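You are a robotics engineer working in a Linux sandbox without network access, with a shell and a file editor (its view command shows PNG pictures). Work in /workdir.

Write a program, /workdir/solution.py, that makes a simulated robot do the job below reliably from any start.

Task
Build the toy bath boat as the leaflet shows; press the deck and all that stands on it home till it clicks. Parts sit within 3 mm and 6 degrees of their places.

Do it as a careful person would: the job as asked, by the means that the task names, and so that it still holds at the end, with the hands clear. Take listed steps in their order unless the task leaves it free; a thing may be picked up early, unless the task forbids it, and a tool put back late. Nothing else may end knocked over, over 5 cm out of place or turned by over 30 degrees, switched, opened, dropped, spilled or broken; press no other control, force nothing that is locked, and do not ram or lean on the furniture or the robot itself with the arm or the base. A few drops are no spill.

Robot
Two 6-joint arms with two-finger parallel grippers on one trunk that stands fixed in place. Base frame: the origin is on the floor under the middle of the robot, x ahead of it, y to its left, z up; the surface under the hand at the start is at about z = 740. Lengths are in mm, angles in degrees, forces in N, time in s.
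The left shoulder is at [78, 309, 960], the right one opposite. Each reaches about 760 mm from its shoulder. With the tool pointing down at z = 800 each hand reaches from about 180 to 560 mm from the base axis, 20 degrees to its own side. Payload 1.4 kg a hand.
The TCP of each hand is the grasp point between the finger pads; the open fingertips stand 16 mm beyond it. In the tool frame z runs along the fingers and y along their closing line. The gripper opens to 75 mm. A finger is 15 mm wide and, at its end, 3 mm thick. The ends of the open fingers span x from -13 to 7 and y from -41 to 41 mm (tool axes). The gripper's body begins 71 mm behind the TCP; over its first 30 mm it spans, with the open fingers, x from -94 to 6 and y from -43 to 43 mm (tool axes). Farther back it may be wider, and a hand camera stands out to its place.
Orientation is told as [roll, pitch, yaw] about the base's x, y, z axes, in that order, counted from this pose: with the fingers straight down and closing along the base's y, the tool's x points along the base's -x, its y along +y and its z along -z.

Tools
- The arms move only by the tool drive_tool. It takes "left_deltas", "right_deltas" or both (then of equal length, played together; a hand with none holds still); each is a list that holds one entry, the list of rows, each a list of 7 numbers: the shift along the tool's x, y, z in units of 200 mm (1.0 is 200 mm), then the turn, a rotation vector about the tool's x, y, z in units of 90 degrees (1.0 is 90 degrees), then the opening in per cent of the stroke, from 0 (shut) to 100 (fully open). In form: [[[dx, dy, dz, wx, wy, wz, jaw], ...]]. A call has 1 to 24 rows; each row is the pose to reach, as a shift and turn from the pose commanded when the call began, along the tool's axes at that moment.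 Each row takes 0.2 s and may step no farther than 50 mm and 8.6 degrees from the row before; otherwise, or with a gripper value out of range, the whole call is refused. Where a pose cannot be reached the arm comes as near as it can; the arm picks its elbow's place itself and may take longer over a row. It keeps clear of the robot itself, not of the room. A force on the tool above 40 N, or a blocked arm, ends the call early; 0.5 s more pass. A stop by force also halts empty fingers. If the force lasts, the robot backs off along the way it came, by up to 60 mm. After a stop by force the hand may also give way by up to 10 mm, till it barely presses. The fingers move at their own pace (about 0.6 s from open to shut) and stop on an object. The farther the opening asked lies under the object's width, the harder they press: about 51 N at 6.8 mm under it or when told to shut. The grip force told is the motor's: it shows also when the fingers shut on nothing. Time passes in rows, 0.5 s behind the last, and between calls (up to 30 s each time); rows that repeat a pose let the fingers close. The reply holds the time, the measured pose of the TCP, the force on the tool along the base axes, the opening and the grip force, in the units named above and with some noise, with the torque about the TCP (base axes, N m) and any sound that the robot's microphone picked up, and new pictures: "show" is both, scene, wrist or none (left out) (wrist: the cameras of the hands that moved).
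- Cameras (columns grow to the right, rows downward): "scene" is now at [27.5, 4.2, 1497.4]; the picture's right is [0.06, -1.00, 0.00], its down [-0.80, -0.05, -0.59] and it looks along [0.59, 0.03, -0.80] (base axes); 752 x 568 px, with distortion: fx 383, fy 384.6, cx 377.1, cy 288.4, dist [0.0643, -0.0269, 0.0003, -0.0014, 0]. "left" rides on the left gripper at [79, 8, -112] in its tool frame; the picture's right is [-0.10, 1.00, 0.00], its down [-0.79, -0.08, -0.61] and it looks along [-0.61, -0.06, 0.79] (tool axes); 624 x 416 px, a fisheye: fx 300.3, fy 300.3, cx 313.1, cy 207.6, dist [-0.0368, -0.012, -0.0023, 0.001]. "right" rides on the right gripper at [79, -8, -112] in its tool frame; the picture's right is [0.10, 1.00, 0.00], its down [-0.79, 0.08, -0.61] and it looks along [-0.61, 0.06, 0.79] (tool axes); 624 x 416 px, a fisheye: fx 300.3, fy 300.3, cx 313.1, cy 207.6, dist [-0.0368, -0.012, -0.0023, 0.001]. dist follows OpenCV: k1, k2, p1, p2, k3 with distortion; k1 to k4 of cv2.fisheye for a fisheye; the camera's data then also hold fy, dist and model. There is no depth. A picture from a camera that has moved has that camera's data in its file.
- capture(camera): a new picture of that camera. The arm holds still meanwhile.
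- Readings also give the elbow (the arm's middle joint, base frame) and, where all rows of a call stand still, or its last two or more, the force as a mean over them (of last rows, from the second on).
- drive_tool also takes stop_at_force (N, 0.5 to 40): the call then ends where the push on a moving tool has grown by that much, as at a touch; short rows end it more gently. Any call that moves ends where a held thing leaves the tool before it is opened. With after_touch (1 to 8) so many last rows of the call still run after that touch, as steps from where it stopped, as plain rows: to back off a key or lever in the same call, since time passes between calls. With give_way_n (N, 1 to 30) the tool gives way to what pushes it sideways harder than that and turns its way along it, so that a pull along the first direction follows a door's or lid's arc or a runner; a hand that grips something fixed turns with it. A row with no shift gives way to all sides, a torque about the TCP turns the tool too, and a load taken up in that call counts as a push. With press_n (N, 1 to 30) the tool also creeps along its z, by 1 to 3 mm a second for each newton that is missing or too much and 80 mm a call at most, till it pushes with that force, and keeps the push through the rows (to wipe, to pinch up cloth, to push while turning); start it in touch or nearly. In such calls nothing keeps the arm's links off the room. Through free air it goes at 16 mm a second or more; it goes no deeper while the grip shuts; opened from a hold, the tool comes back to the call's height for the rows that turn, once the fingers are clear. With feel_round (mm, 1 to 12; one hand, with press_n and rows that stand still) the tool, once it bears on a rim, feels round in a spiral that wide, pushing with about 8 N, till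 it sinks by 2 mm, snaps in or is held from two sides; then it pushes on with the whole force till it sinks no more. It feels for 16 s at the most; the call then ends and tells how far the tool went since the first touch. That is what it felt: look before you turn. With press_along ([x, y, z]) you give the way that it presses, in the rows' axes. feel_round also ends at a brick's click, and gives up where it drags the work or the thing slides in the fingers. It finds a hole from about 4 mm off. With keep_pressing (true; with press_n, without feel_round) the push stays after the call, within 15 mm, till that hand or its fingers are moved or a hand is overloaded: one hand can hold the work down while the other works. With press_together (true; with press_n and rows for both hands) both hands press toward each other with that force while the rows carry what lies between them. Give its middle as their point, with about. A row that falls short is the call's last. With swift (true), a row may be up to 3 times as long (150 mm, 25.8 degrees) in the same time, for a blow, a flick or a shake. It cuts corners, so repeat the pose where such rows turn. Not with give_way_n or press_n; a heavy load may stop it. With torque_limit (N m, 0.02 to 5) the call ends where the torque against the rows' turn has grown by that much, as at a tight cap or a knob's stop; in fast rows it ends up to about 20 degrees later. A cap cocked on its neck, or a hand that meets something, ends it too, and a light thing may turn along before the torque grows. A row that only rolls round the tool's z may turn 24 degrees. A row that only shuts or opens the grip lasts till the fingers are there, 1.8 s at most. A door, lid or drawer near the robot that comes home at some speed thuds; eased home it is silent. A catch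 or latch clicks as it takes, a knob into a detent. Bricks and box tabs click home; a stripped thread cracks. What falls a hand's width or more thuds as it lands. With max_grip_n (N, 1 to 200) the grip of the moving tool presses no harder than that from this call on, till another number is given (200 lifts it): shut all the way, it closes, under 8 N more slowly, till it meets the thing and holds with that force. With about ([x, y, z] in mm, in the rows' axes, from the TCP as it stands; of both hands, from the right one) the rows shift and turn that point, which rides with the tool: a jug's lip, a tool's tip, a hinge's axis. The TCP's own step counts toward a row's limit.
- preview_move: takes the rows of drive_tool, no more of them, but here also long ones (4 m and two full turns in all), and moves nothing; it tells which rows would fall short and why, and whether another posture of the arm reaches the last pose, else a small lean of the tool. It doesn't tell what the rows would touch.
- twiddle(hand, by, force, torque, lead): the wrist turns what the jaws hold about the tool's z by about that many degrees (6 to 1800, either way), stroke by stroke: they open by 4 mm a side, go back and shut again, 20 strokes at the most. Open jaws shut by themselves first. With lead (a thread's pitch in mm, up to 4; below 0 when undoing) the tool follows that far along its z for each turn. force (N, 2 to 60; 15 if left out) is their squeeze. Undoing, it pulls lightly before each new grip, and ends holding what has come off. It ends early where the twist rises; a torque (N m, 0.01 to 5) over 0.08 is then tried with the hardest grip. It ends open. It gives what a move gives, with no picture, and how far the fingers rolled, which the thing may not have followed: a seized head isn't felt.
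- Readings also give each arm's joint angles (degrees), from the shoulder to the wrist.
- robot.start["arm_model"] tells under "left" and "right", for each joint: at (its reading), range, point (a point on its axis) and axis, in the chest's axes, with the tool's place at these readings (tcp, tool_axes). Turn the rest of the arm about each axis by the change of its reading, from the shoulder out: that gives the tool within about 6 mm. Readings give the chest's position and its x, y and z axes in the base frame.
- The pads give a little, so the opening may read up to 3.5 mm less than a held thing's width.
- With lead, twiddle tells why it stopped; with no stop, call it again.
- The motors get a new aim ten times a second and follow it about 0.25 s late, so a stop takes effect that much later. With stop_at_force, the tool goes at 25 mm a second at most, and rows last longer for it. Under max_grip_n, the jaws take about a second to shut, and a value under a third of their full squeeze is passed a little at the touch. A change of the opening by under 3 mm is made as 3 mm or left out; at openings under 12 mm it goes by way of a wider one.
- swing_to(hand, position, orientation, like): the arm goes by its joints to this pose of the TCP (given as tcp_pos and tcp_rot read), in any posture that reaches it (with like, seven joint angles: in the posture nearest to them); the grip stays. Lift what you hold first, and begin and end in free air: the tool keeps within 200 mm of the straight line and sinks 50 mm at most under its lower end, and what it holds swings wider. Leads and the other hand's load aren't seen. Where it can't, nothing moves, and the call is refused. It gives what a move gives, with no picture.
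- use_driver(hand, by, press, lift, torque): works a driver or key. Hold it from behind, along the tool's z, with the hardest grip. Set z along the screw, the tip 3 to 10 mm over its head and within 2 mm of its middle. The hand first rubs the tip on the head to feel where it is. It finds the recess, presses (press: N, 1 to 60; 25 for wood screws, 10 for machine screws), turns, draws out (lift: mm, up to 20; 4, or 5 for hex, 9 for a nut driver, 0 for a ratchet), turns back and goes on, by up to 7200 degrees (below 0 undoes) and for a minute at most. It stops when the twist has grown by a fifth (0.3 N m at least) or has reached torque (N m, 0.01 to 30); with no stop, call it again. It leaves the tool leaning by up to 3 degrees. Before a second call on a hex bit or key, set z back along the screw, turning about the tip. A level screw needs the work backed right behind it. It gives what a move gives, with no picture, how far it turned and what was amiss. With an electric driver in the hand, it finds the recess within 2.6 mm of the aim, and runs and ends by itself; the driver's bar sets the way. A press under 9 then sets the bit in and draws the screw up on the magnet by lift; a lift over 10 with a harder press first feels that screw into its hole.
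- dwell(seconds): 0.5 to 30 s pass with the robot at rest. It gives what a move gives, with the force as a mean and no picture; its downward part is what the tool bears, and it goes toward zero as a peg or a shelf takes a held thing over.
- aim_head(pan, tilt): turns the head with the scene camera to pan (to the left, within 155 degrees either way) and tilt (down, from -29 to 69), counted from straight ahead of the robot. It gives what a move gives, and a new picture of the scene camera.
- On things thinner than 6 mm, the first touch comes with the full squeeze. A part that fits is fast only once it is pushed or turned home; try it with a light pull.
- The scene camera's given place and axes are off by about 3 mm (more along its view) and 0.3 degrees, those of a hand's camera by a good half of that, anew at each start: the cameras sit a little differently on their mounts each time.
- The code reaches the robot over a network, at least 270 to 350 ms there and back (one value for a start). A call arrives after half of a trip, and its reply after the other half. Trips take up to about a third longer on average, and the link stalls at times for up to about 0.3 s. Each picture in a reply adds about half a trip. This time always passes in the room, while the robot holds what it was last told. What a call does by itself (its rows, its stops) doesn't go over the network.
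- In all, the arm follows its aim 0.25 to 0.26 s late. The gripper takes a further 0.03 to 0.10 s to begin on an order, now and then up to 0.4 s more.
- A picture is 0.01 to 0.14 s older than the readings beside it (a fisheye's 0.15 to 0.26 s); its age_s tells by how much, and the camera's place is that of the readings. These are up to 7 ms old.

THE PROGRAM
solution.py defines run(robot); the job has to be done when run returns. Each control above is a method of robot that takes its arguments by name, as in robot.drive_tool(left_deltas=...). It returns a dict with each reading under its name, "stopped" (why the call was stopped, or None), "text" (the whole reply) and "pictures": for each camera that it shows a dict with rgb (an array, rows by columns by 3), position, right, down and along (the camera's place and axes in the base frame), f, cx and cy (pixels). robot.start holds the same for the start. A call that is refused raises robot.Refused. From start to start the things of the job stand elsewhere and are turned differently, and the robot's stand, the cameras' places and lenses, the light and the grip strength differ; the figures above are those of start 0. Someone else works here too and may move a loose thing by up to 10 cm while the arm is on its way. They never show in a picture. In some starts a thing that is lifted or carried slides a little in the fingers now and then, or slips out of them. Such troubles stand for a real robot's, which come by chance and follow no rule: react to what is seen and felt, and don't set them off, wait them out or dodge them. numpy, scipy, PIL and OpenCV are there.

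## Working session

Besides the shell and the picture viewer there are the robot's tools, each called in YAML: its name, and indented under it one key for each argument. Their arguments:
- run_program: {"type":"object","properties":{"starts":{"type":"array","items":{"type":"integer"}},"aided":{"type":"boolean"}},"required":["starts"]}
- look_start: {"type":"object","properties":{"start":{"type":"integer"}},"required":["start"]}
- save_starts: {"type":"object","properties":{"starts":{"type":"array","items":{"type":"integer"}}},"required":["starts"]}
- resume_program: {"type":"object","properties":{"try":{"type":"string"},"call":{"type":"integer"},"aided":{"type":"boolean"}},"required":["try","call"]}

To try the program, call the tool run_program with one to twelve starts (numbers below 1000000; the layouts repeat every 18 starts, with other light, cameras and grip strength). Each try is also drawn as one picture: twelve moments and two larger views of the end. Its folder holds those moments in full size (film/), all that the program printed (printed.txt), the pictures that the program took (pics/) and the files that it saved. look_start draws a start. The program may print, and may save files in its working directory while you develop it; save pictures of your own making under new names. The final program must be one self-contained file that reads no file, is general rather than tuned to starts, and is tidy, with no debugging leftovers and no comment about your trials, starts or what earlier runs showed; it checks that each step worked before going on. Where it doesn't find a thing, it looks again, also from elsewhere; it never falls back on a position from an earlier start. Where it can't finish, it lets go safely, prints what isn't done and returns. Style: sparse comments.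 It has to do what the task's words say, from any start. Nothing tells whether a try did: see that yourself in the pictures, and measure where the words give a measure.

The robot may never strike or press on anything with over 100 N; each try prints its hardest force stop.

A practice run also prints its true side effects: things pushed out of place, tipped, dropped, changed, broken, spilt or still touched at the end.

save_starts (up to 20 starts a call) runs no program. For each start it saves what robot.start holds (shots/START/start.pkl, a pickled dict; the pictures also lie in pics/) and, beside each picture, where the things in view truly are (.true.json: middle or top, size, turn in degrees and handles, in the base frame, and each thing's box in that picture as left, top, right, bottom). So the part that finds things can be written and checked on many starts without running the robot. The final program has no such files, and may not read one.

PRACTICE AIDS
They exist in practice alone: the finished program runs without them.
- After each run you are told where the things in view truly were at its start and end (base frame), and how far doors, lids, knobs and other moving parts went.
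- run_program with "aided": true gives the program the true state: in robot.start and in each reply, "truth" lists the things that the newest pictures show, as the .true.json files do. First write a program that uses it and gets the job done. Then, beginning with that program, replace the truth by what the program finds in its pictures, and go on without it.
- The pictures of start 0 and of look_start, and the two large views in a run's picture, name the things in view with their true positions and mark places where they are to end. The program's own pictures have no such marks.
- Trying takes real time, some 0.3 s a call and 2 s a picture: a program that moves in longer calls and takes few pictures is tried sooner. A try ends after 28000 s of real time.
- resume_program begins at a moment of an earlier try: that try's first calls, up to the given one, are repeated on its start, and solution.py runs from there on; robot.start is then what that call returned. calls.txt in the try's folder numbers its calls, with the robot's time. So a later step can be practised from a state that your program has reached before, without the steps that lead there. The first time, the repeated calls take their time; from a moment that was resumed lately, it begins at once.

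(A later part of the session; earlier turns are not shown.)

```bash
cd /workdir && cat src/d_arm.py src/g_rig.py
```

```text
# ---------------------------------------------------------------- the arms

OPEN, FIRM, GENTLE = 75.0, 200.0, 12.0
JOINT_LOW = np.array([-148.0, -88, 24, -88, 2, -118])
JOINT_HIGH = np.array([173.0, 118, 175, 88, 178, 118])
JOINT_ZERO = np.array([0.0, 0, 90, 0, 90, 0])
LINKS = np.array([[20, 0, 0], [0, 0, 264], [245, 0, 60], [74, 0, 0], [35, 0, 0], [131.3, 0, -44]])
FLANGE = np.array([[0.0, 0, 1], [0, 1, 0], [-1, 0, 0]])
STIFFNESS = np.radians([80.0, 80, 80, 10, 10, 10]) * 1000
LINK_KG = np.array([1.5, 1.0, 0.4, 0.4, 0.7])
ERROR_SIGMAS = np.r_[0.5, 1.0, 0.6, 3.5, 1.0, 3.5, 0.01, 0.05, 0.1, 0.4, 0.4, 0.2, [0.2] * 6, [4.0] * 3, 0.3, 1.0, [0.7] * 2]
# The readings make up for most of the shift that comes with a tilt of the wrist; mm for each degree.
MADE_UP = np.outer([3.9, 0, -0.6, 0, 0, 0], np.eye(6)[3])
ERROR_REST = spread(0.4, 0.4, 0.4, 0.1, 0.1, 0.12)
PLATFORM_FRONT, PLATFORM_TOP = 154.0, 893.0
HAND_CORNERS = np.r_[box(78, 96, -23, 23, -138, -112), box(-97, 6, -44, 44, -86, -60), box(-77, -10, -33, 33, -212, -210)[:4], [(0, 0, FINGERTIP)]]


def platform_gap(T):
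    """How far the hand, at one or many poses, keeps from the platform that the arms stand on."""
    X = T[..., :3, :3] @ HAND_CORNERS.T + T[..., :3, 3:]
    return np.maximum(X[..., 0, :] - PLATFORM_FRONT, X[..., 2, :] - PLATFORM_TOP).min(-1)


class Arm:
    """Kinematics of one arm, and a linear model of how its true pose differs from the one it reads."""

    def __init__(self, name, belief):
        self.name, self.side, self.belief = name, 1 if name == "left" else -1, belief
        self.foot = np.array([60.0, 300.0 * self.side, 960.0])
        self.signs = np.array([-self.side, 1, 1, 1, self.side, -self.side])
        self.rest = belief.grow(ERROR_REST)
        slots = slice(self.rest.start, belief.grow(np.diag(ERROR_SIGMAS ** 2)).stop)
        self.hand = Frame(np.eye(4), None, belief, slots)
        self.mount = Frame(np.eye(4), self.hand, belief, belief.grow(spread(1.5, 1.0, 1.6, 0.15, 0.15, 0.15)))
        self.q = self.reading = self.aim = self.width = self.force = self.load = None
        self.jaw, self.squeeze, self.parked, self.adrift = OPEN, FIRM, False, False

    def skeleton(self, q):
        """Axes and places of the joints, and the tool's pose."""
        R, p, axes, places = np.eye(3), self.foot, [], []
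        for axis, sign, degrees, link in zip("zyyyzx", self.signs, q - JOINT_ZERO, LINKS):
            axes.append(sign * R[:, "xyz".index(axis)])
            places.append(p)
            R = R @ rot(axis, sign * degrees)
            p = p + R @ link
        return np.array(axes), np.array(places), pose(p, R @ FLANGE)

    def forward(self, q):
        return self.skeleton(q)[2]

    def joints(self, T, least_elbow=14.0):
        """Joint angles for one or many tool poses; the elbow comes out at its least where the pose is too far."""
        R = T[..., :3, :3]
        wrist = T[..., :3, 3] - 44 * R[..., 0] - 166.3 * R[..., 2] - self.foot
        pan = np.arctan2(wrist[..., 1], wrist[..., 0])
        c, s = np.cos(pan)[..., None], np.sin(pan)[..., None]
        out, side = c * R[..., 0, :] + s * R[..., 1, :], c * R[..., 1, :] - s * R[..., 0, :]
        pitch = np.arctan2(-R[..., 2, 2], out[..., 2])
        r = np.hypot(wrist[..., 0], wrist[..., 1]) - 20 - 74 * np.cos(pitch)
        z = wrist[..., 2] + 74 * np.sin(pitch)
        upper, lower = 264.0, np.hypot(245, 60)
        bend = np.arccos(np.clip((r * r + z * z - upper ** 2 - lower ** 2) / (2 * upper * lower), -1, 1))
        bend = np.maximum(bend, np.radians(least_elbow) - np.arctan2(60, 245))
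        shoulder = np.arctan2(r, z) - np.arctan2(lower * np.sin(bend), upper + lower * np.cos(bend))
        elbow = bend + np.arctan2(60, 245) - np.pi / 2
        q = np.stack([pan, shoulder, elbow, pitch - shoulder - elbow, np.arcsin(np.clip(side[..., 2], -1, 1)),
                      np.arctan2(side[..., 0], side[..., 1])], -1)
        return wrap(np.degrees(q)) * self.signs + JOINT_ZERO

    def nearest(self, T):
        """Joint angles within the limits that come near a pose."""
        return np.clip(self.joints(T, JOINT_LOW[2] + 1), JOINT_LOW + 1, JOINT_HIGH - 1)

    def strain(self, T, margin=1.0):
        """What poses cost for lying near the joints' limits or close to the robot; infinite beyond them."""
        q = self.joints(T)
        room = np.minimum(q - JOINT_LOW, JOINT_HIGH - q)
        cost = (np.maximum(1 - room / [30, 20, 55, 20, 30, 25], 0) ** 2 * 3).sum(-1)
        wrist = T[..., :3, 3] - 44 * T[..., :3, 0] - 166 * T[..., :3, 2]
        cramped = (np.linalg.norm((wrist - self.foot)[..., :2], axis=-1) < 150) | (wrist[..., 0] < 130) | (platform_gap(T) < 22)
        return np.where((room.min(-1) > margin) & ~cramped, cost, np.inf)

    def pushing(self, T, force):
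        """The pose to command so that the tool, held up at T, pushes with this force."""
        q = self.joints(T)
        return self.forward(q + np.degrees(self.jacobian(q)[:3].T @ force) / STIFFNESS)

    def shape(self, width=None):
        return gripper(round(2 * (self.width if width is None else width)) / 2, self.side)

    def forearm(self, T):
        """Points along the middle of the links between elbow and hand."""
        places = self.skeleton(self.nearest(T))[1]
        return np.concatenate([np.linspace(a, b, n) for a, b, n in zip(places[2:], places[3:], (10, 4, 3))])

    def jacobian(self, q):
        axes, places, T = self.skeleton(q)
        return np.radians(np.r_[np.cross(axes, T[:3, 3] - places).T, axes.T])

    def error_terms(self, q):
        axes, places, T = self.skeleton(q)
        J = self.jacobian(q)
        centres = np.array([places[1:3].mean(0), places[2:4].mean(0), places[4], places[5], apply(T, [-34, 0, -80])])
        sag = np.array([axes[j] @ np.cross(LINK_KG[max(j - 1, 0):] @ (centres[max(j - 1, 0):] - places[j]), -UP) for j in range(6)]) / 102
        lean = np.radians(np.r_[np.cross(np.eye(3), T[:3, 3] - self.foot).T, np.eye(3)])[:, :2]
        lengths = np.r_[unit(np.diff(places[1:4], axis=0)).T, np.zeros((3, 2))]
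        return np.c_[np.eye(6), J + MADE_UP, J * sag, J * np.radians(q - [0, 30, 100, 40, 90, 0]), np.eye(6)[:, :3], lean, lengths]

    def offsets(self, q):
        """How far the joints truly lie off these readings; this grows fast as the arm stretches."""
        return np.linalg.solve(self.jacobian(q), self.error_terms(q) @ self.belief.x[self.hand.slots])

    def read(self, T):
        q = self.nearest(T)
        if self.q is not None:
            keep = np.exp(-np.abs(q - self.q).max() / 60 - 0.002)
            self.belief.fade(self.rest, keep, (1 - keep ** 2) * ERROR_REST)
        self.q, self.reading, self.hand.gain = q, T, self.error_terms(q)
        true = T @ inv(self.forward(q)) @ self.forward(q + self.offsets(q))
        self.hand.base = nudge(true, -self.hand.gain @ self.belief.x[self.hand.slots])

    def solve(self, T):
        """The readings with which the tool truly is at T or as near as it safely gets, and the miss in mm."""
        reading = T
        for _ in range(10):
            q = self.nearest(reading)
            while abs((offsets := self.offsets(q))[2]) > 21 and q[2] < 70:
                q += [0, -1, 2, -1, 0, 0]
            miss = gap(T, self.forward(q + offsets))
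            reading = nudge(self.forward(q), miss)
            if np.linalg.norm(miss[:3]) < 0.1:
                break
        return q, np.linalg.norm(miss[:3]) + 100 * np.linalg.norm(miss[3:])

    def as_read(self, T):
        return self.forward(self.solve(T)[0])

    def reaches(self, *poses):
        return all(miss < 1 and np.isfinite(self.strain(self.forward(q), 0)) for q, miss in map(self.solve, poses))


def reading_pose(reply, hand):
    R = Rotation.from_euler("xyz", reply[hand + "_tcp_rot"], degrees=True).as_matrix()
    return pose(reply[hand + "_tcp_pos"], R @ TOOL_DOWN)



# ---------------------------------------------------------------- moving and looking

LEAD = np.r_[9.0, 9.0, 12.0, np.radians([1.5, 1.5, 1.5])]
HOVER = 35.0


class Setback(Exception):
    """Something did not go as planned; the job takes stock and tries again."""


class Rig:
    def __init__(self, robot):
        self.robot, self.belief = robot, Belief()
        self.arms = [Arm(name, self.belief) for name in HANDS]
        self.head = Frame(np.eye(4), Frame(np.eye(4)), self.belief, self.belief.grow(spread(2, 2, 3.5, 0.3, 0.3, 0.3)))
        self.parts = [Part(kind, self.belief) for kind in ["hull"] + [step.kind for step in STEPS.values()] + ["board"]]
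        self.hull, self.board = self.parts[0], self.parts[-1]
        self.snaps = self.pops = 0
        self.note(robot.start)
        for arm in self.arms:
            arm.aim = arm.reading
            arm.mount.base = inv(arm.aim) @ camera_pose(robot.start["pictures"][arm.name])

    @property
    def known(self):
        return [part for part in self.parts if all(p.state != "lost" for p in self.parts if p.frame in part.frame.chain())]

    def carried(self, part):
        """A part and all that is fitted on it."""
        return [other for other in self.parts if part.frame in other.frame.chain()]

    def belied(self, part, least=SEEN):
        """Whether the last picture should have shown a part, with what is fitted on it, and did not."""
        return sum((other.support - least) * other.edges for other in self.carried(part) if other.support is not None) < 0

    def note(self, reply):
        for arm in self.arms:
            arm.read(reading_pose(reply, arm.name))
            arm.width, arm.force = reply[arm.name + "_grip_width"], np.array(reply[arm.name + "_ft_force"])
        heard = "".join(line for line in reply.get("text", "").splitlines() if line.startswith("heard"))
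        self.snaps, self.pops = self.snaps + heard.count("snap") + heard.count("click"), self.pops + heard.count("pop")

    def drive(self, arm, aims, mm=40.0, degrees=7.0):
        """Plays commanded poses, in steps of at most that size, and slowly enough for the joints' offsets to keep up."""
        path, offsets = [arm.aim], [arm.offsets(arm.nearest(T)) for T in [arm.aim] + aims]
        for aim, change in zip(aims, np.abs(np.diff(offsets, axis=0)).max(1)):
            path += between(path[-1], aim, mm, degrees, change / 0.65)
        for first in range(1, len(path), 24):
            steps = [inv(arm.aim) @ T for T in path[first:first + 24]]
            rows = [np.r_[T[:3, 3] / 200, np.degrees(rotvec(T[:3, :3])) / 90, arm.jaw / OPEN * 100].tolist() for T in steps]
            reply = self.robot.drive_tool(**{arm.name + "_deltas": [rows]}, max_grip_n=arm.squeeze, show="none")
            self.note(reply)
            arm.aim, arm.parked = path[first:first + 24][-1], False
            if reply["stopped"] or "out of reach" in reply["text"]:
                arm.aim, arm.adrift = arm.reading, True
                raise Setback(f"the {arm.name} arm stopped: {reply['stopped'] or 'out of reach'}")

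    def set_jaws(self, arm, width, squeeze=None):
        arm.jaw, arm.squeeze = min(width, OPEN), squeeze or arm.squeeze
        for _ in range(4):
            before = arm.width
            self.drive(arm, [arm.aim] * 3)
            if abs(arm.width - before) < 0.4 or abs(arm.width - arm.jaw) < 1.5:
                break

    def glide(self, arm, T, mm=15.0):
        """A short straight move to a true pose."""
        self.drive(arm, [arm.as_read(step) for step in between(arm.hand.T, T, mm, 5)], mm + 10)

    def lift(self, arm, height=HOVER):
        self.glide(arm, shifted(arm.hand.T, UP * height), 8)

    def settle(self, arm, T, tolerance=0.7, span=25.0, height=1.5, tries=8):
        """Corrects for the joints' friction until the tool, and what lies within span of it, is at T."""
        target = arm.as_read(T)
        for k in range(tries + 1):
            error = gap(target, arm.reading)
            miss = max(np.linalg.norm(error[:2]), abs(error[2]) * tolerance / height, np.linalg.norm(error[3:]) * span)
            if miss < tolerance * (1 + 0.08 * k) or k == tries:
                return miss
            lead = gap(arm.aim, target)
            lead = np.clip(lead + 0.6 * error, -LEAD, LEAD) if k or (np.abs(lead) < LEAD).all() else np.zeros(6)
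            self.drive(arm, [arm.forward(arm.nearest(nudge(target, lead)))])

    def lower(self, arm, T):
        """Goes straight down toward T until it is there or something holds the tool up."""
        target, stalls = arm.as_read(T), 0
        for _ in range(30):
            error, height = gap(target, arm.reading), arm.reading[2, 3]
            if -error[2] < 0.3 or height - arm.aim[2, 3] > (9 if stalls >= 2 else 17):
                return
            step = np.r_[0.5 * error[:2], -min(2.0, 1.2 - error[2]), 0.3 * error[3:]]
            self.drive(arm, [arm.forward(arm.nearest(nudge(arm.aim, step)))])
            stalls = stalls + 1 if height - arm.reading[2, 3] < 0.25 * -step[2] else 0

    def press(self, arm, force):
        self.drive(arm, [arm.pushing(arm.reading, -UP * force)] * 2, 6, 2)

    def room(self, arm, T, limit, width=None, load=None, without=()):
        """The gap, up to the limit, between the arm with its hand at T and its load (shape, pose in the hand) and the parts."""
        movers = [(arm.shape(width), T)] + ([(load[0], T @ load[1])] if load else [])
        limit, forearm = min(limit, platform_gap(T) - 8), arm.forearm(T)
        for part in self.known:
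            if part.state != "held" and part not in without:
                there = part.T
                limit = part.shape.distance(apply(inv(there), forearm), limit + 42) - 42
                for shape, place in movers:
                    limit = clearance(shape, place, part.shape, there, limit)
        return limit

    def raised(self, arm, T, height, load):
        points = arm.shape().extremes if load is None else np.r_[arm.shape().extremes, apply(load[1], load[0].extremes)]
        for _ in range(2):
            T = arm.forward(arm.nearest(shifted(T, UP * max(0.0, TABLE + height - apply(T, points)[:, 2].min()))))
        return T

    def travel(self, arm, goal):
        """With the other arm aside, goes up, across by the joints and down, as low as the parts allow."""
        for other in self.arms:
            if other is not arm:
                self.park(other)
        self._travel(arm, goal)

    def _travel(self, arm, goal):
        load = (arm.load.shape, arm.load.frame.T) if arm.load else None
        routes, blind = [], len(self.known) < len(self.parts)
        for height in (45, 80, 125, 175, 210)[2 * blind:]:
            qa, qb = (arm.nearest(self.raised(arm, T, height, load)) for T in (arm.hand.T, goal))
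            n = int(np.ceil(np.abs((qb - qa) * [1.6, 1.4, 1, 1, 1, 1]).max() / 6 + 1e-6))
            over = [self.raised(arm, arm.forward(qa + (qb - qa) * k / n), height, load) for k in range(n + 1)]
            up, down = between(arm.hand.T, over[0], 25, 5), between(over[-1], goal, 25, 5)
            room = min(min(self.room(arm, T, 18, load=load) for T in over), min(self.room(arm, T, 2, load=load) for T in up + down) + 16)
            routes.append((room, up + over[1:] + down))
            if room >= 17.9:
                break
        self.drive(arm, [arm.as_read(T) for T in max(routes, key=lambda route: route[0])[1]], 48, 7.4)

    def park(self, arm):
        if not arm.parked:
            self._travel(arm, pose((200, 520 * arm.side, 985), rot("z", 58 * arm.side) @ TOOL_DOWN))
            if arm.adrift:
                # After a stop only an absolute move tells again which pose is commanded.
                turned = Rotation.from_matrix(arm.aim[:3, :3] @ TOOL_DOWN).as_euler("xyz", degrees=True)
                self.note(self.robot.swing_to(hand=arm.name, position=arm.aim[:3, 3].tolist(), orientation=turned.tolist()))
            arm.parked, arm.adrift = True, False

    def view(self, arm=None):
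        """A new picture from an arm's camera, or from the head's."""
        camera = arm.name if arm else "scene"
        picture = self.robot.capture(camera=camera)["pictures"][camera]
        if arm:
            arm.read(camera_pose(picture) @ inv(arm.mount.base))
        else:
            self.head.parent.base = camera_pose(picture)
        return View(picture, arm.mount if arm else self.head, [Body(a.shape(), a.hand) for a in self.arms])

    def calibrate_mount(self, arm):
        """Finds the camera's place on the hand from the outline of the open fingers."""
        view = self.view(arm)
        view.blockers = []
        _, self.belief.P = self.belief.fit([(view, Body(gripper(round(arm.width, 1), arm.side, False), arm.hand))], reaches=(10, 6, 4, 2, 2))

    def match(self, view, parts=None):
        """Fits parts to a picture; each one's support then tells whether it was where expected (None: not in sight)."""
        belief, bodies, close = self.belief, self.known, view.lens.fisheye
        prior, eye = belief.x.copy(), view.frame.world()[:3, 3]
        for part in parts or bodies:
            part.support = None
        outlines = [Outline(view, part, bodies) for part in parts or bodies if not close or np.linalg.norm(part.middle - eye) < 600]
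        outlines = [outline for outline in outlines if outline.trust.sum() >= 5]
        shifts = []
        for outline in outlines:
            reach = min(3 * belief.doubt(view, outline.body) + 3, 70)
            shift, score = outline.search(reach, 2.0 if reach > 12 else 1.0)
            if score > (0.4 if outline.trust.mean() > 0.7 else 0.2):
                shifts.append((outline, shift))
        if shifts:
            belief.slide(shifts, prior)
        seen = [outline.body for outline in outlines]
        for reaches in ((5, 3) if close else (2.5, 2), (2,)):
            if seen:
                outlines, P = belief.fit([(view, part) for part in seen], bodies, reaches, prior)
                for outline in outlines:
                    outline.body.support, outline.body.edges = outline.support(), outline.trust.sum()
                seen = [part for part in seen if part.support > SEEN]
        if seen:
            belief.P = P
        else:
            belief.x = prior

    def allow_slide(self, view, part):
        """Lets a held part lie elsewhere in the fingers if the picture is then clearly better explained."""
        belief, before, supports = self.belief, part.frame.T, []
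        A = lever(before[:3, 3] - part.grasp.pad)
        x, P, slide = belief.x, belief.P, A @ spread(1.5, 0.1, 3, 0.3, 5, 0.3) @ A.T
        for share in (0, 1):
            belief.x, belief.P = x.copy(), P.copy()
            part.frame.loosen(share * slide)
            self.match(view, [part])
            supports.append(part.support or 0.0)
        belief.x, belief.P = x, P
        if supports[1] > supports[0] + 0.12:
            part.frame.loosen(slide)

    def follow_wheels(self, view, axle):
        """The axle spins freely in its notches; takes the turn of its paddles that suits the picture."""
        def support(T):
            axle.frame.base = T
            return Outline(view, axle, self.known).match(2).support()

        axle.frame.base = max([axle.frame.base @ pose(R=rot("y", a)) for a in range(-20, 25, 5)], key=support)
        axle.frame.loosen(spread(0.1, 0.5, 0, 0, 3, 0))
        self.match(view, [axle])

    def look(self, arm):
        """Takes in a picture of a hand's camera; if nothing in it is where expected, another one, trusting the arm less."""
        for again in (True, False):
            view = self.view(arm)
            if arm.load:
                self.allow_slide(view, arm.load)
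            x, P = self.belief.x.copy(), self.belief.P.copy()
            self.match(view)
            supports = [part.support for part in self.known if part.support is not None and part.state != "held"]
            if not again or max(supports, default=1) > 0.5:
                break
            self.belief.x, self.belief.P = x, P
            self.belief.fade(arm.rest, 1.0, spread(5, 5, 5, 1.2, 1.2, 1.2))
        for part in self.known:
            if part.kind == "axle" and part.state == "fitted" and part.support is not None and part.support < 0.6:
                self.follow_wheels(view, part)
            elif part.state == "loose":
                part.frame.loosen(on_table(0.15, 0.15))
        return view
```

```bash
cd /workdir && cat src/h_plan.py src/i_scout.py
```

```text
# ---------------------------------------------------------------- planning

# A move of one part: the arm, its grasp, how far the jaws open at either end, where the part goes and what that costs.
Move = collections.namedtuple("Move", "arm grasp opening release goal cost", defaults=[0.0])
DETOUR = 1.5
SPOTS = np.array([(x, y) for x in range(270, 500, 40) for y in range(-400, 401, 40)], float)
# A part that is let go leaning this much still comes to stand.
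ASLANT = [rot(axis, degrees) for axis in "xy" for degrees in (8, -8)]


def slant(T):
    """What tool poses cost for leaning, above all sideways."""
    return 2 * (1 + T[..., 2, 2]) + 12 * T[..., 2, 1] ** 2


def lowest(arm, T, width):
    """How high over the table the hand is at one or many poses; its body counts as lower than its fingertips."""
    points = arm.shape(width).extremes
    return (T[..., 2, :3] @ points.T + T[..., 2, 3:] - np.where(points[:, 2] < -20, 5.0, 0.0)).min(-1) - TABLE


def distance_from(spots, part):
    """How near a part comes to any of these spots on the table."""
    return np.linalg.norm(spots[:, None] - apply(part.T, part.shape.probes[::5])[:, :2], axis=2).min()


def unlikeness(part, places, T):
    """How far many poses of a part are from one, a turn by 15 degrees counting as 55 mm."""
    return np.linalg.norm((places - T)[:, :3] @ np.r_[part.shape.middle, 1], axis=1) + 150 * np.linalg.norm((places - T)[:, :3, :3], axis=(1, 2))


def cheaper(direct, roundabout):
    return roundabout if not direct or roundabout and roundabout.cost + DETOUR < direct.cost else direct


class Planner:
    def __init__(self, rig):
        self.rig = rig

    def others(self, part):
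        carried = self.rig.carried(part)
        return [other for other in self.rig.known if other not in carried]

    def opening(self, arm, part, place, g, extras=(12.0, 7.0)):
        """How far the jaws can be open round a part lying at place, on the way down and up; None if there is no room."""
        T, grazing = place @ g.T, g.pad in CORNERS
        way = [shifted(T, UP * up) for up in (0, 10, 22, HOVER)]
        if not arm.reaches(T, way[2]) or clearance(arm.shape(g.hold.width + 2.5), T, part.shape, place, 1.0) < 0.1:
            return None
        for extra in (6.0,) if grazing else extras:
            width = min(g.hold.width + extra, OPEN)
            if (lowest(arm, T, width) > (-1.0 if grazing else 0.2)
                    and all(clearance(arm.shape(width), step, part.shape, place, 1.0) > 0.3 for step in way)
                    and all(self.rig.room(arm, step, 2.0, width, without=self.rig.carried(part)) > 0.9 for step in way)):
                return width
        return None

    def fitting(self, part, seat):
        """The move that takes an upright part straight to its place on the boat, or None."""
        options = []
        for arm in self.rig.arms:
            for g in fitting_grasps(part.kind):
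                there = g.cost + arm.strain(seat @ g.T)
                options += [(there + arm.strain(part.T @ alike @ g.T), arm, g, alike) for alike in likenesses(part.kind)]
        for cost, arm, g, alike in sorted(options, key=lambda option: option[0]):
            if not np.isfinite(cost):
                break
            turned = g._replace(T=alike @ g.T)
            opening = self.opening(arm, part, part.T, turned)
            release = opening and self.opening(arm, part, seat, g, (8.0, 5.0))
            if release:
                return Move(arm, turned, opening, release, seat @ inv(alike))
        return None

    def fitting_strain(self, kind, places, seat):
        """For many upright places of a part, what its best grasp for the boat would cost there."""
        best = np.full(len(places), np.inf)
        for arm in self.rig.arms:
            for g in fitting_grasps(kind):
                there = g.cost + arm.strain(seat @ g.T)
                for alike in likenesses(kind)[::1 if KINDS[kind].symmetry else 3] if np.isfinite(there) else ():
                    best = np.minimum(best, there + arm.strain(places @ (alike @ g.T), 12))
        return best

    def shared_grasps(self, arm, part, *places):
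        """What each grasp costs for keeping clear of the table with the part lying in all these ways."""
        _, Ts, costs = all_grasps(part.kind)
        for place in places:
            costs = costs + np.where(lowest(arm, place @ Ts, 14) < -1, np.inf, slant(place @ Ts))
        return costs

    def righting_strain(self, part, places):
        """For many places of a part lying one way, what the best grasp that could stand it up would cost there."""
        grasps, best = all_grasps(part.kind)[0], np.full(len(places), np.inf)
        for arm in self.rig.arms:
            costs = np.min([self.shared_grasps(arm, part, places[0], resting(part.shape, R, np.zeros(2))) + 3 * (R[2, 2] < 1)
                            for R in [np.eye(3)] + ASLANT], 0)
            usable = (k for k in np.argsort(costs)[:min(300, np.isfinite(costs).sum())]
                      if clearance(arm.shape(grasps[k].hold.width + 2.5), grasps[k].T, part.shape, np.eye(4), 1.0) > 0.1)
            for k in itertools.islice(usable, 12):
                best = np.minimum(best, costs[k] + arm.strain(places @ grasps[k].T))
        return best

    def places(self, part, R, keep_off):
        """Resting poses at the free spots of the table, turned every way about the vertical, and what they cost."""
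        taken = np.concatenate([apply(other.T, other.shape.probes[::5])[:, :2] for other in self.others(part)] + [keep_off])
        room = np.linalg.norm(SPOTS[:, None] - taken, axis=2).min(1) - part.shape.radius
        costs = np.maximum(0, 1 - room / 90) * 2 + np.linalg.norm(SPOTS - part.middle[:2], axis=1) / 400
        free = np.flatnonzero(room > min(25, np.sort(room)[-8]))
        free = free[np.argsort(costs[free])[:45]]
        turns = [resting(part.shape, rot("z", a) @ R, np.zeros(2)) for a in range(0, 360, 15)]
        places = np.array([shifted(T, np.r_[spot, 0]) for spot in SPOTS[free] for T in turns])
        tried = sum(unlikeness(part, places, T) < 70 for T in part.tried)
        return places, np.repeat(costs[free], len(turns)) + 3.0 * tried

    def put_down(self, arm, part, g, places, costs):
        """The cheapest of these resting poses for a part in a grasp: its cost, the jaws' opening there and the pose."""
        costs = costs + arm.strain(places @ g.T)
        for k in np.argsort(costs)[:6]:
            if np.isfinite(costs[k]) and all(clearance(part.shape, places[k], other.shape, other.T, 12) >= 12 for other in self.others(part)):
                release = self.opening(arm, part, places[k], g)
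                if release:
                    return costs[k], release, places[k]
        return np.inf, None, None

    def transfer(self, part, places, costs):
        """The cheapest move that takes a part to one of these resting poses, or None."""
        places, costs = places[np.isfinite(costs)], costs[np.isfinite(costs)]
        if not len(places):
            return None
        grasps, Ts, _ = all_grasps(part.kind)
        options = []
        for arm in self.rig.arms:
            cost = self.shared_grasps(arm, part, part.T, places[0]) + arm.strain(part.T @ Ts)
            options += [(cost[k], arm, grasps[k]) for k in np.flatnonzero(np.isfinite(cost))]
        least, best, tested = np.inf, None, 0
        for cost, arm, g in sorted(options, key=lambda option: option[0]):
            if cost + costs.min() >= least or tested > (40 if best else 400):
                break
            if cost + (costs + arm.strain(places @ g.T)).min() < least:
                opening, tested = self.opening(arm, part, part.T, g), tested + 1
                total, release, goal = self.put_down(arm, part, g, places, cost + costs) if opening else (np.inf, None, None)
                if total < least:
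                    least, best = total, Move(arm, g, opening, release, goal, total)
        return best

    def standing(self, part, seat, keep_off):
        """The cheapest move that stands a part up within easy reach, or None."""
        strain = self.fitting_strain(part.kind, self.places(part, np.eye(3), keep_off)[0], seat)
        for R in [np.eye(3)] + ASLANT * (not part.upright):
            places, costs = self.places(part, R, keep_off)
            move = self.transfer(part, places, costs + strain + 3 * (R[2, 2] < 1))
            if move:
                return move
        return None

    def sequel(self, part, place, seat, keep_off):
        """What it would cost to stand a part up from another place."""
        base, part.frame.base = part.frame.base, place @ inv(part.T) @ part.frame.base
        move = self.standing(part, seat, keep_off)
        part.frame.base = base
        return move.cost if move else 25.0

    def shifting(self, part, seat, keep_off):
        """The cheapest move that lays a part where it can well be stood up, with the cost of both; or None."""
        moves = []
        for R in sorted(rests(part.kind), key=lambda R: angle(R[2], part.T[2, :3]))[:1 if part.upright else None]:
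            places, costs = self.places(part, R, keep_off)
            hoped = self.righting_strain(part, places)
            while len(moves) < 8 and (move := self.transfer(part, places, costs + hoped)):
                distance = unlikeness(part, places, move.goal)
                excess = self.sequel(part, move.goal, seat, keep_off) - hoped[distance.argmin()]
                moves.append(move._replace(cost=move.cost + excess))
                if excess < 2.5:
                    return min(moves, key=lambda move: move.cost)
                costs = costs + 4.0 * (distance < 90)
        return min(moves, key=lambda move: move.cost, default=None)

    def staging(self, part, seat, keep_off):
        move = self.standing(part, seat, keep_off)
        if move and (part.upright or move.cost < 4 + DETOUR):
            return move
        return cheaper(move, self.shifting(part, seat, keep_off))

    def pull(self, part):
        """How to draw a part nearer with the back of a finger laid on it: the arm, the tool's pose there and the stroke."""
        probes, options = apply(part.T, part.shape.probes), []
        top = probes[:, 2].max()

        def room(shift):
            return min((clearance(part.shape, shifted(part.T, shift), other.shape, other.T, 7.0) for other in self.others(part)), default=7.0)

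        for arm in self.rig.arms:
            out, hand = unit((part.middle - arm.foot) * [1, 1, 0]), arm.shape(OPEN)
            lane = next((mm for mm in range(9, 100, 9) if room(-out * mm) < room(0) - 1), 100)
            tipping = probes[probes @ out < (probes @ out).min() + 0.45 * (probes[:, 2] - TABLE)]
            for lean, roll, swing, beyond in itertools.product((72, 66, 58, 48), (90, -90), (0, 12, -12), (40, 28, 20, 15, 11, 7)):
                R = rot("z", heading(out) + swing) @ rot("y", -lean) @ TOOL_DOWN @ rot("z", roll)
                tip = np.array([0.4, -np.sign(R[2, 1]) * (OPEN / 2 + 3), FINGERTIP])
                T = pose(np.r_[(part.middle + out * beyond)[:2], top + 14] - R @ tip, R)
                if not arm.reaches(shifted(T, out * 2)):
                    continue
                while (drop := clearance(hand, T, part.shape, part.T, 8.0)) > 0.3 and lowest(arm, T, OPEN) > 0:
                    T = shifted(T, -UP * max(drop, 0.5))
                if lowest(arm, T, OPEN) < 1 or hand.distance(apply(inv(T), tipping), 2.0) < 1:
                    continue
                # The stroke ends before a part that rolls gets to the fingertip.
                way = [shifted(T, UP * 20)] + [shifted(T, -out * mm) for mm in range(0, min(lane, 2 * beyond + 5, max(41, int(part.shape.radius))), 9)]
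                way = list(itertools.takewhile(lambda step: arm.reaches(step) and self.rig.room(arm, step, 4.0, OPEN, without=[part]) > 3, way))
                if len(way) > 3:
                    cost = lean / 24 + abs(swing) / 20 - min(beyond, 16) / 5 - len(way) / 4 + arm.strain(T) / 3
                    options.append((cost, arm, T, (way[-1] - T)[:3, 3]))
        return min(options, key=lambda option: option[0])[1:] if options else None

    def lookouts(self, point, radius=0.0, without=()):
        """Poses from which a hand's camera has a point close and clear before it, the best first, each from another side."""
        options, sights = [], []
        for arm, swing, lean, back in itertools.product(self.rig.arms, (0, -40, 40), (-15, 0, 15, 30, 45), (0, 45, 90, 150)):
            R = rot("z", heading(point - arm.foot) + swing) @ rot("y", -lean) @ TOOL_DOWN
            T = pose(point - R[:, 2] * (70 + 0.7 * radius + back), R)
            cost = arm.strain(T) + abs(swing) / 60 + abs(lean) / 40 + back / 40 + 1.0 * arm.parked
            if np.isfinite(cost) and lowest(arm, T, OPEN) > 35:
                options.append((cost, arm, T))
        for _, arm, T in sorted(options, key=lambda option: option[0]):
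            eye = apply(T, arm.mount.T[:3, 3])
            line = np.linspace(point, eye, 40)
            hidden = any(part.shape.distance(apply(inv(part.T), line), 12) < 12 for part in self.rig.known if part not in without)
            if not hidden and all(angle(eye - point, sight) > 18 for sight in sights) and arm.reaches(T) and self.rig.room(arm, T, 20, OPEN) > 19:
                sights.append(eye - point)
                yield arm, T


# ---------------------------------------------------------------- keeping track of the parts

SEARCH_ORDER = ("hull", "deck", "board", "mast", "cabin", "axle", "wheelhouse", "roof", "stack", "ring", "pennant", "beacon", "bollard", "ballast")
SWEEP = [(x, y, TABLE) for x, ys in ((620, (420, 140, -140, -420)), (370, (-520, -260, 0, 260, 520))) for y in ys]


class Scout:
    def __init__(self, rig, planner):
        self.rig, self.planner, self.mirages = rig, planner, []

    def finder(self, view, part):
        solids = [(apply(inv(part.T) @ other.T, points), paint) for other in self.rig.carried(part) for points, paint in other.shape.solids]
        return Finder(view, self.rig.known, part.kind, Shape(solids) if len(solids) > len(part.shape.solids) else part.shape)

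    def sightings(self, finder, part, pixel):
        board = self.rig.board
        pegs = [finder.on_peg(board.T @ pose(peg)) for peg in MAST_PEGS if part.kind == "mast" and board.state != "lost"]
        return pegs + (finder.identify(pixel, part.ways) if pixel is not None and (part.kind != "mast" or part.fallen) else [])

    def gather(self, view):
        """Looks in a picture for the parts that are lost."""
        rig = self.rig
        for part in sorted((part for part in rig.parts if part.state == "lost"), key=lambda part: SEARCH_ORDER.index(part.kind)):
            finder = self.finder(view, part)
            sightings = [finder.decide(self.sightings(finder, part, seed)) for seed in finder.seeds() or [None]]

            def merit(sighting):
                return sighting.score / 2 ** sum(kind == part.kind and np.linalg.norm(sighting.T[:3, 3] - p) < 30 for kind, p in self.mirages)

            best = max((sighting for sighting in sightings if sighting.score and merit(sighting) > FOUND), key=merit, default=None)
            if best:
                part.lay(best.T, 8, 6)
                rig.match(view, [part])

    def overview(self):
        """With the arms aside, checks from above that the parts are where they are thought to be, and looks for those that aren't."""
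        rig = self.rig
        for arm in rig.arms:
            rig.park(arm)
        view, loose = rig.view(), [part for part in rig.known if part.state == "loose"]
        x, P = rig.belief.x.copy(), rig.belief.P.copy()
        for part in loose:
            part.frame.loosen(on_table(1.5, 2))
        rig.match(view)
        rig.belief.x, rig.belief.P = x, P
        for part in loose:
            if rig.belied(part, 0.2 if part.kind in ("ballast", "mast") else 0.4):
                part.state = "lost"
        for part in loose:
            if part.kind == "mast" and rig.board.state == "lost" and part.T[2, 3] > TABLE + 5:
                part.state = "lost"
        self.gather(view)

    def find(self, kind):
        """The loose parts of a kind; where the head sees none, the hands' cameras search the table."""
        rig = self.rig
        self.overview()
        for spot in SWEEP * 2 + [None]:
            parts = [part for part in rig.known if part.kind == kind and part.state == "loose"]
            if parts:
                return parts
            for arm, T in itertools.islice(self.planner.lookouts(np.array(spot), 110), 1) if spot else ():
                arm.jaw = OPEN
                rig.travel(arm, T)
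                self.gather(rig.look(arm))
            if spot == SWEEP[-1]:
                self.mirages.clear()
                for part in rig.parts:
                    part.fallen |= part.state == "lost"
        raise Setback(f"no {kind} is in sight")

    def review(self, view, part):
        """Finds a part afresh in a close picture, near where it is thought to be."""
        before, middle = part.T, part.middle
        part.state = "lost"
        finder = self.finder(view, part)
        part.state = "loose"
        guesses = [before, pose(middle, rot("z", 180)) @ pose(-middle) @ before]
        return finder.decide([finder.refine(guess, 10) for guess in guesses] + self.sightings(finder, part, view.project(middle)), before)

    def inspect(self, part):
        """Makes sure from close by where a part is and which way round."""
        rig = self.rig
        for arm, T in itertools.islice(self.planner.lookouts(part.middle, part.shape.radius, rig.carried(part) + [rig.board]), 2):
            arm.jaw = OPEN
            rig.travel(arm, T)
            part.state = "lost"
            view = rig.look(arm)
            score, seen = self.review(view, part)
            if score > FOUND:
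                if apart(part.kind, seen, part.T) < 4 and np.linalg.norm(apply(seen, part.shape.middle) - part.middle) < 6:
                    part.frame.loosen(on_table(1.5, 2))
                else:
                    part.lay(seen, 8, 6)
                return rig.match(view, [part])
        self.mirages.append((part.kind, part.T[:3, 3]))
        part.state = "lost"
        raise Setback(f"the {part.kind} is not where it seemed")

    def misses(self, part):
        """Whether the boat is seen without a part that was fitted on it, in the last picture and from two other sides."""
        rig = self.rig
        lookouts = itertools.islice(self.planner.lookouts(part.middle, part.shape.radius, rig.carried(rig.hull)), 2)
        while rig.belied(part) and not rig.belied(rig.hull):
            arm, T = next(lookouts, (None, None))
            if not arm:
                return True
            rig.travel(arm, T)
            rig.look(arm)
        return False

    def check_window(self, view, part):
        """A standing wheelhouse shows which way it faces only to a hand that is about to take it by its sides."""
        score, seen = self.review(view, part)
        if score > FOUND and apart(part.kind, seen, part.T) > 90:
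            part.lay(seen, 3, 3)
            raise Setback(f"the {part.kind} faces the other way")
```

```bash
cd /workdir && cat src/j_job.py
```

```text
# ---------------------------------------------------------------- the job

SITES = [(328, y) for y in (0, 50, -50, 100, -100, 150, -150, 200, -200)]
BERTH = np.array([(x, y) for x in range(-115, 116, 10) for y in range(-45, 46, 15)], float)
# How freely a fitted part lies in its place.
PLAY = collections.defaultdict(lambda: spread(0.25, 0.25, 0.3, 0.3, 0.3, 0.5), {
    "ballast": spread(0.7, 0.7, 0.3, 0.3, 0.3, 2), "axle": spread(0.8, 1.5, 0.3, 0.3, 8, 1.5), "ring": spread(0.6, 0.6, 0.3, 0.5, 0.5, 1),
    "mast": spread(0.25, 0.25, 0.3, 0.5, 0.5, 0.5), "pennant": spread(0.25, 0.25, 0.3, 0.5, 0.5, 4)})
OFFSETS = ((0, 0), (0, 0), (0, 1.2), (0, -1.2), (1.2, 0), (-1.2, 0))
# The heights over their places at which the paddle wheels pass the hull's rim, and the deck passes between them.
NARROWS = {"axle": 38.0, "deck": 16.0}
GIVE = 0.15


class Job:
    def __init__(self, robot):
        self.rig = Rig(robot)
        self.planner = Planner(self.rig)
        self.scout = Scout(self.rig, self.planner)
        self.fitted, self.site, self.shaken = {}, None, False

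    def seat(self, name):
        return self.fitted[STEPS[name].on].T @ pose(STEPS[name].place)

    def berth(self):
        """The strip of table that the boat and the fingers beside it need."""
        return apply(self.rig.hull.T if self.fitted else self.site, np.c_[BERTH, np.zeros(len(BERTH))])[:, :2]

    def prepare(self):
        """Finds the parts and, from how each hand's camera sees them, the errors of the arms."""
        rig = self.rig
        for arm in rig.arms:
            rig.calibrate_mount(arm)
        rig.note(rig.robot.aim_head(pan=0, tilt=56))
        self.scout.overview()
        for arm in rig.arms:
            rig.look(arm)
            rig.travel(arm, pose((330, 250 * arm.side, 930), TOOL_DOWN))
            rig.look(arm)

    def sight(self, arm, part):
        """Checks that a part is where expected; each alarm about it lowers what it takes to believe so."""
        view = self.rig.look(arm)
        if self.rig.belied(part, SEEN / (1 + part.alarms / 3)):
            part.alarms += 1
            raise Setback(f"the {part.kind} is not where it was")
        return view

    def approach(self, arm, T, tolerance, **how):
        if self.rig.settle(arm, T, tolerance, **how) > 9:
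            raise Setback(f"something is in the {arm.name} hand's way")

    def pick(self, part, move):
        rig, arm, g = self.rig, move.arm, move.grasp
        grazing = g.pad in CORNERS

        def tool(height):
            return shifted(part.T @ g.T, UP * height)

        arm.jaw = max(move.opening, 50)
        rig.travel(arm, tool(HOVER))
        part.frame.loosen(on_table(1.0, 1.5))
        self.sight(arm, part)
        arm.jaw = move.opening
        rig.glide(arm, tool(18))
        self.approach(arm, tool(18), 1.5, tries=2)
        part.frame.loosen(on_table(0.7, 1.0))
        view = self.sight(arm, part)
        if part.kind == "wheelhouse" and part.upright:
            self.scout.check_window(view, part)
        rig.glide(arm, tool(4 if grazing else 1.5), 6)
        self.approach(arm, tool(3 if grazing else 0), 0.8, height=0.8)
        if grazing:
            rig.lower(arm, tool(-1.5))
        before = part.T
        rig.set_jaws(arm, 0.0, GENTLE if grazing else FIRM)
        if not -5 < arm.width - g.hold.width < 2:
            rig.set_jaws(arm, move.opening)
            raise Setback(f"the jaws missed the {part.kind}")
        inside, round_hold = inv(g.T), g.hold.axis is None
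        A, play = lever(inside[:3, 3] - g.pad), spread(2, 0.3, 2, 0.7, 2.5, 0.7)
        play[3:, 3:] += np.outer(inside[:3, 2], inside[:3, 2]) * np.radians(8 * round_hold) ** 2
        part.frame.reset(inside, A @ play @ A.T, arm.hand)
        part.state, part.grasp, part.origin, arm.load = "held", g, apply(before, part.shape.middle), part
        rig.belief.tie(part.frame, before, spread(2.5, 2.5, 0.3, 0.6, 0.6, 3 if round_hold else 6))
        rig.match(rig.view(arm))
        rig.lift(arm)

    def put(self, part, move, wary=True):
        rig, arm = self.rig, move.arm

        def tool(height):
            return shifted(move.goal, UP * height) @ inv(part.frame.T)

        rig.travel(arm, tool(25))
        rig.look(arm)
        rig.glide(arm, tool(4), 6)
        rig.settle(arm, tool(2.5), 1.5, part.shape.radius, tries=4)
        rig.lower(arm, tool(-2))
        if wary and (arm.hand.T - tool(0))[2, 3] > 5:
            raise Setback(f"something is in the way under the {part.kind}")
        rig.set_jaws(arm, move.release)
        arm.load = None
        part.lay(resting(part.shape, part.shape.toppled(part.T[:3, :3]), part.middle), 1.5, 3)
        rig.lift(arm)
        rig.look(arm)

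    def carry(self, part, move):
        self.pick(part, move)
        self.put(part, move)

    def drag(self, part, arm, T, stroke):
        rig, touch = self.rig, inv(part.T) @ T
        arm.jaw = OPEN
        rig.travel(arm, shifted(T, UP * HOVER))
        self.sight(arm, part)
        rig.glide(arm, shifted(part.T @ touch, UP * 8), 6)
        rig.settle(arm, shifted(part.T @ touch, UP * 5), 1.5, 60, tries=4)
        rig.lower(arm, shifted(part.T @ touch, -UP * 3))
        start, lead = arm.hand.T, np.r_[0, 0, arm.aim[2, 3] - arm.reading[2, 3] - 3]
        rig.drive(arm, [shifted(arm.as_read(step), lead) for step in [start] + between(start, shifted(start, stroke), 3, 5)])
        rig.lift(arm)
        part.state = "lost"
        self.scout.overview()
        if part.state == "lost":
            raise Setback(f"the {part.kind} is out of sight")

    def stage(self, part, seat):
        """Brings a part a step nearer to standing upright within easy reach."""
        planner, berth = self.planner, self.berth()
        part.tried.append(part.T)
        move = planner.staging(part, seat, berth)
        if move:
            return self.carry(part, move)
        inward = min(((arm.foot - part.middle)[:2] for arm in self.rig.arms), key=np.linalg.norm)
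        pull = np.linalg.norm(inward) > 480 and planner.pull(part)
        if pull:
            return self.drag(part, *pull)
        lane = part.middle[:2] + np.linspace((0, 0), unit(inward) * max(0, np.linalg.norm(inward) - 480), 20)
        gaps = {other: distance_from(lane, other) - part.shape.radius for other in planner.others(part)
                if other.state == "loose" and other not in (self.rig.board, *self.fitted.values())}
        for other in sorted((other for other in gaps if gaps[other] < 100), key=gaps.get)[:3]:
            self.scout.inspect(other)
            move = planner.staging(other, seat, np.r_[berth, part.middle[:2] + BERTH, lane])
            if move:
                return self.carry(other, move)
        raise Setback(f"there is no way to take the {part.kind}")

    def moor(self):
        """Sets the hull down where both arms can work on it, bow toward the robot."""
        rig = self.rig
        self.scout.inspect(self.scout.find("ballast")[0])
        hull = self.scout.find("hull")[0]
        for site in SITES:
            self.site = pose((*site, TABLE), rot("z", 180))
            if rig.board.state == "lost" or distance_from(self.berth(), rig.board) > 45:
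                break
        for part in self.planner.others(hull):
            for _ in range(3):
                if part is not rig.board and part.state == "loose" and distance_from(self.berth(), part) < 20:
                    self.scout.inspect(part)
                    self.stage(part, self.site @ pose((0, 0, 60)))
        for _ in range(8):
            self.scout.inspect(hull)
            if hull.upright and np.linalg.norm(apply(hull.T - self.site, hull.shape.extremes), axis=1).max() < 15:
                self.fitted["hull"] = hull
                return
            move = self.planner.transfer(hull, self.site[None], np.zeros(1))
            if move and hull.origin is None:
                move = cheaper(move, self.planner.staging(hull, self.site, self.berth()[:0]))
            if move:
                self.carry(hull, move)
            else:
                self.stage(hull, self.site)
        raise Setback("the hull does not get to its place")

    def push_home(self, arm, step, height):
        """Presses harder and harder; tells whether the part went home."""
        rig, snaps, pops = self.rig, self.rig.snaps, self.rig.pops
        rig.lower(arm, shifted(arm.hand.T, -UP * (height() + 1.5)))
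        for force in (6, 12, 18, 24, 30, 35, 39) if step.clicks else (4, 8):
            above = height() + GIVE * abs(arm.force[2])
            if rig.snaps > snaps or above > (step.entry + 4 if force <= 12 else max(4.0, step.entry - 2.5)):
                break
            try:
                rig.press(arm, force)
            except Setback:
                break
        down = height() + GIVE * abs(arm.force[2]) < 2.5
        rig.press(arm, 1.0)
        return rig.snaps - snaps > rig.pops - pops if step.clicks else down

    def fit(self, name, part, move):
        rig, arm, step = self.rig, move.arm, STEPS[name]
        alike = inv(self.seat(name)) @ move.goal

        def tool(height, x=0.0, y=0.0):
            return self.seat(name) @ pose((x, y, height)) @ alike @ inv(part.frame.T)

        def height():
            return (inv(self.seat(name)) @ part.T)[2, 3]

        # The deck hides the hull from the hand that carries it, except from the side.
        asides, top = (55, -55) if name == "deck" else (0,), NARROWS.get(name, step.entry)
        rig.travel(arm, tool(top + 24, 0, asides[0]))
        for x, y in OFFSETS:
            rig.hull.frame.loosen(on_table(1.0, 0.7))
            for aside in asides:
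                rig.glide(arm, tool(top + 24, 0, aside))
                self.sight(arm, rig.hull)
            rig.glide(arm, tool(top + 20))
            rig.glide(arm, tool(top + 5), 6)
            rig.settle(arm, tool(top + 4), 1.0, tries=3)
            self.sight(arm, part)
            if name in NARROWS:
                wheels = self.fitted["axle"].frame.T[1, 3] if name == "deck" else 0.0
                rig.settle(arm, tool(top + 2.5, 0, wheels + y), 0.7, 45)
                rig.lower(arm, tool(step.entry + 3.5, 0, wheels / 2 + y))
                self.sight(arm, part)
            if height() < step.entry + 6 or name not in NARROWS:
                rig.settle(arm, tool(step.entry + 2.5, x, y), 0.5, max(25, part.shape.radius / 2), 1.0, 10)
                if self.push_home(arm, step, height):
                    break
            rig.glide(arm, shifted(arm.hand.T, UP * (top + 24 - height())), 6)
        else:
            raise Setback(f"the {name} does not go home")
        rig.set_jaws(arm, move.release)
        arm.load = None
        part.frame.reset(pose(step.place), PLAY[part.kind], self.fitted[step.on].frame)
        part.state, self.fitted[name] = "fitted", part
        rig.hull.frame.loosen(on_table(1.5, 1.0))
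        rig.lift(arm)
        rig.look(arm)
        if self.scout.misses(part):
            self.fitted.pop(name).lose()
            raise Setback(f"the {name} has not stayed in its place")

    def add(self, name):
        """Takes a step of the leaflet."""
        parts = self.scout.find(STEPS[name].kind)
        if self.rig.hull.state == "lost":
            self.scout.find("hull")
        part = min(parts, key=lambda part: np.linalg.norm(part.middle - self.rig.hull.middle))
        for _ in range(8):
            self.scout.inspect(part)
            move = part.upright and self.planner.fitting(part, self.seat(name))
            if move:
                self.pick(part, move)
                return self.fit(name, part, move)
            self.stage(part, self.seat(name))
        raise Setback(f"the {name} does not come to stand within reach")

    def free_hands(self):
        """Sets down what a hand still holds and takes both hands off the work."""
        rig = self.rig
        for arm in rig.arms:
            part = arm.load
            if part and arm.width < part.grasp.hold.width - 4.5:
                part.lose()
                arm.load = None
            if not arm.parked:
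                rig.lift(arm, 25)
            if arm.load:
                R = part.shape.toppled(part.T[:3, :3])
                _, release, goal = self.planner.put_down(arm, part, part.grasp, *self.planner.places(part, R, self.berth()))
                if not release:
                    release, goal = part.grasp.hold.width + 7, resting(part.shape, R, part.origin)
                self.put(part, Move(arm, part.grasp, release, release, goal), wary=False)
            rig.park(arm)

    def attempt(self, action, *arguments):
        for _ in range(6):
            try:
                if self.shaken:
                    self.free_hands()
                self.shaken = False
                action(*arguments)
                return True
            except (Setback, self.rig.robot.Refused) as trouble:
                print(f"Setback: {trouble}")
                self.shaken = True
        return False


def run(robot):
    job = Job(robot)
    if job.attempt(job.prepare) and job.attempt(job.moor):
        for name in STEPS:
            if not job.attempt(job.add, name):
                break
    job.attempt(job.free_hands)
    missing = [name for name in STEPS if name not in job.fitted]
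    print("Not fitted: " + ", ".join(missing) if missing else "The boat is built.")
```

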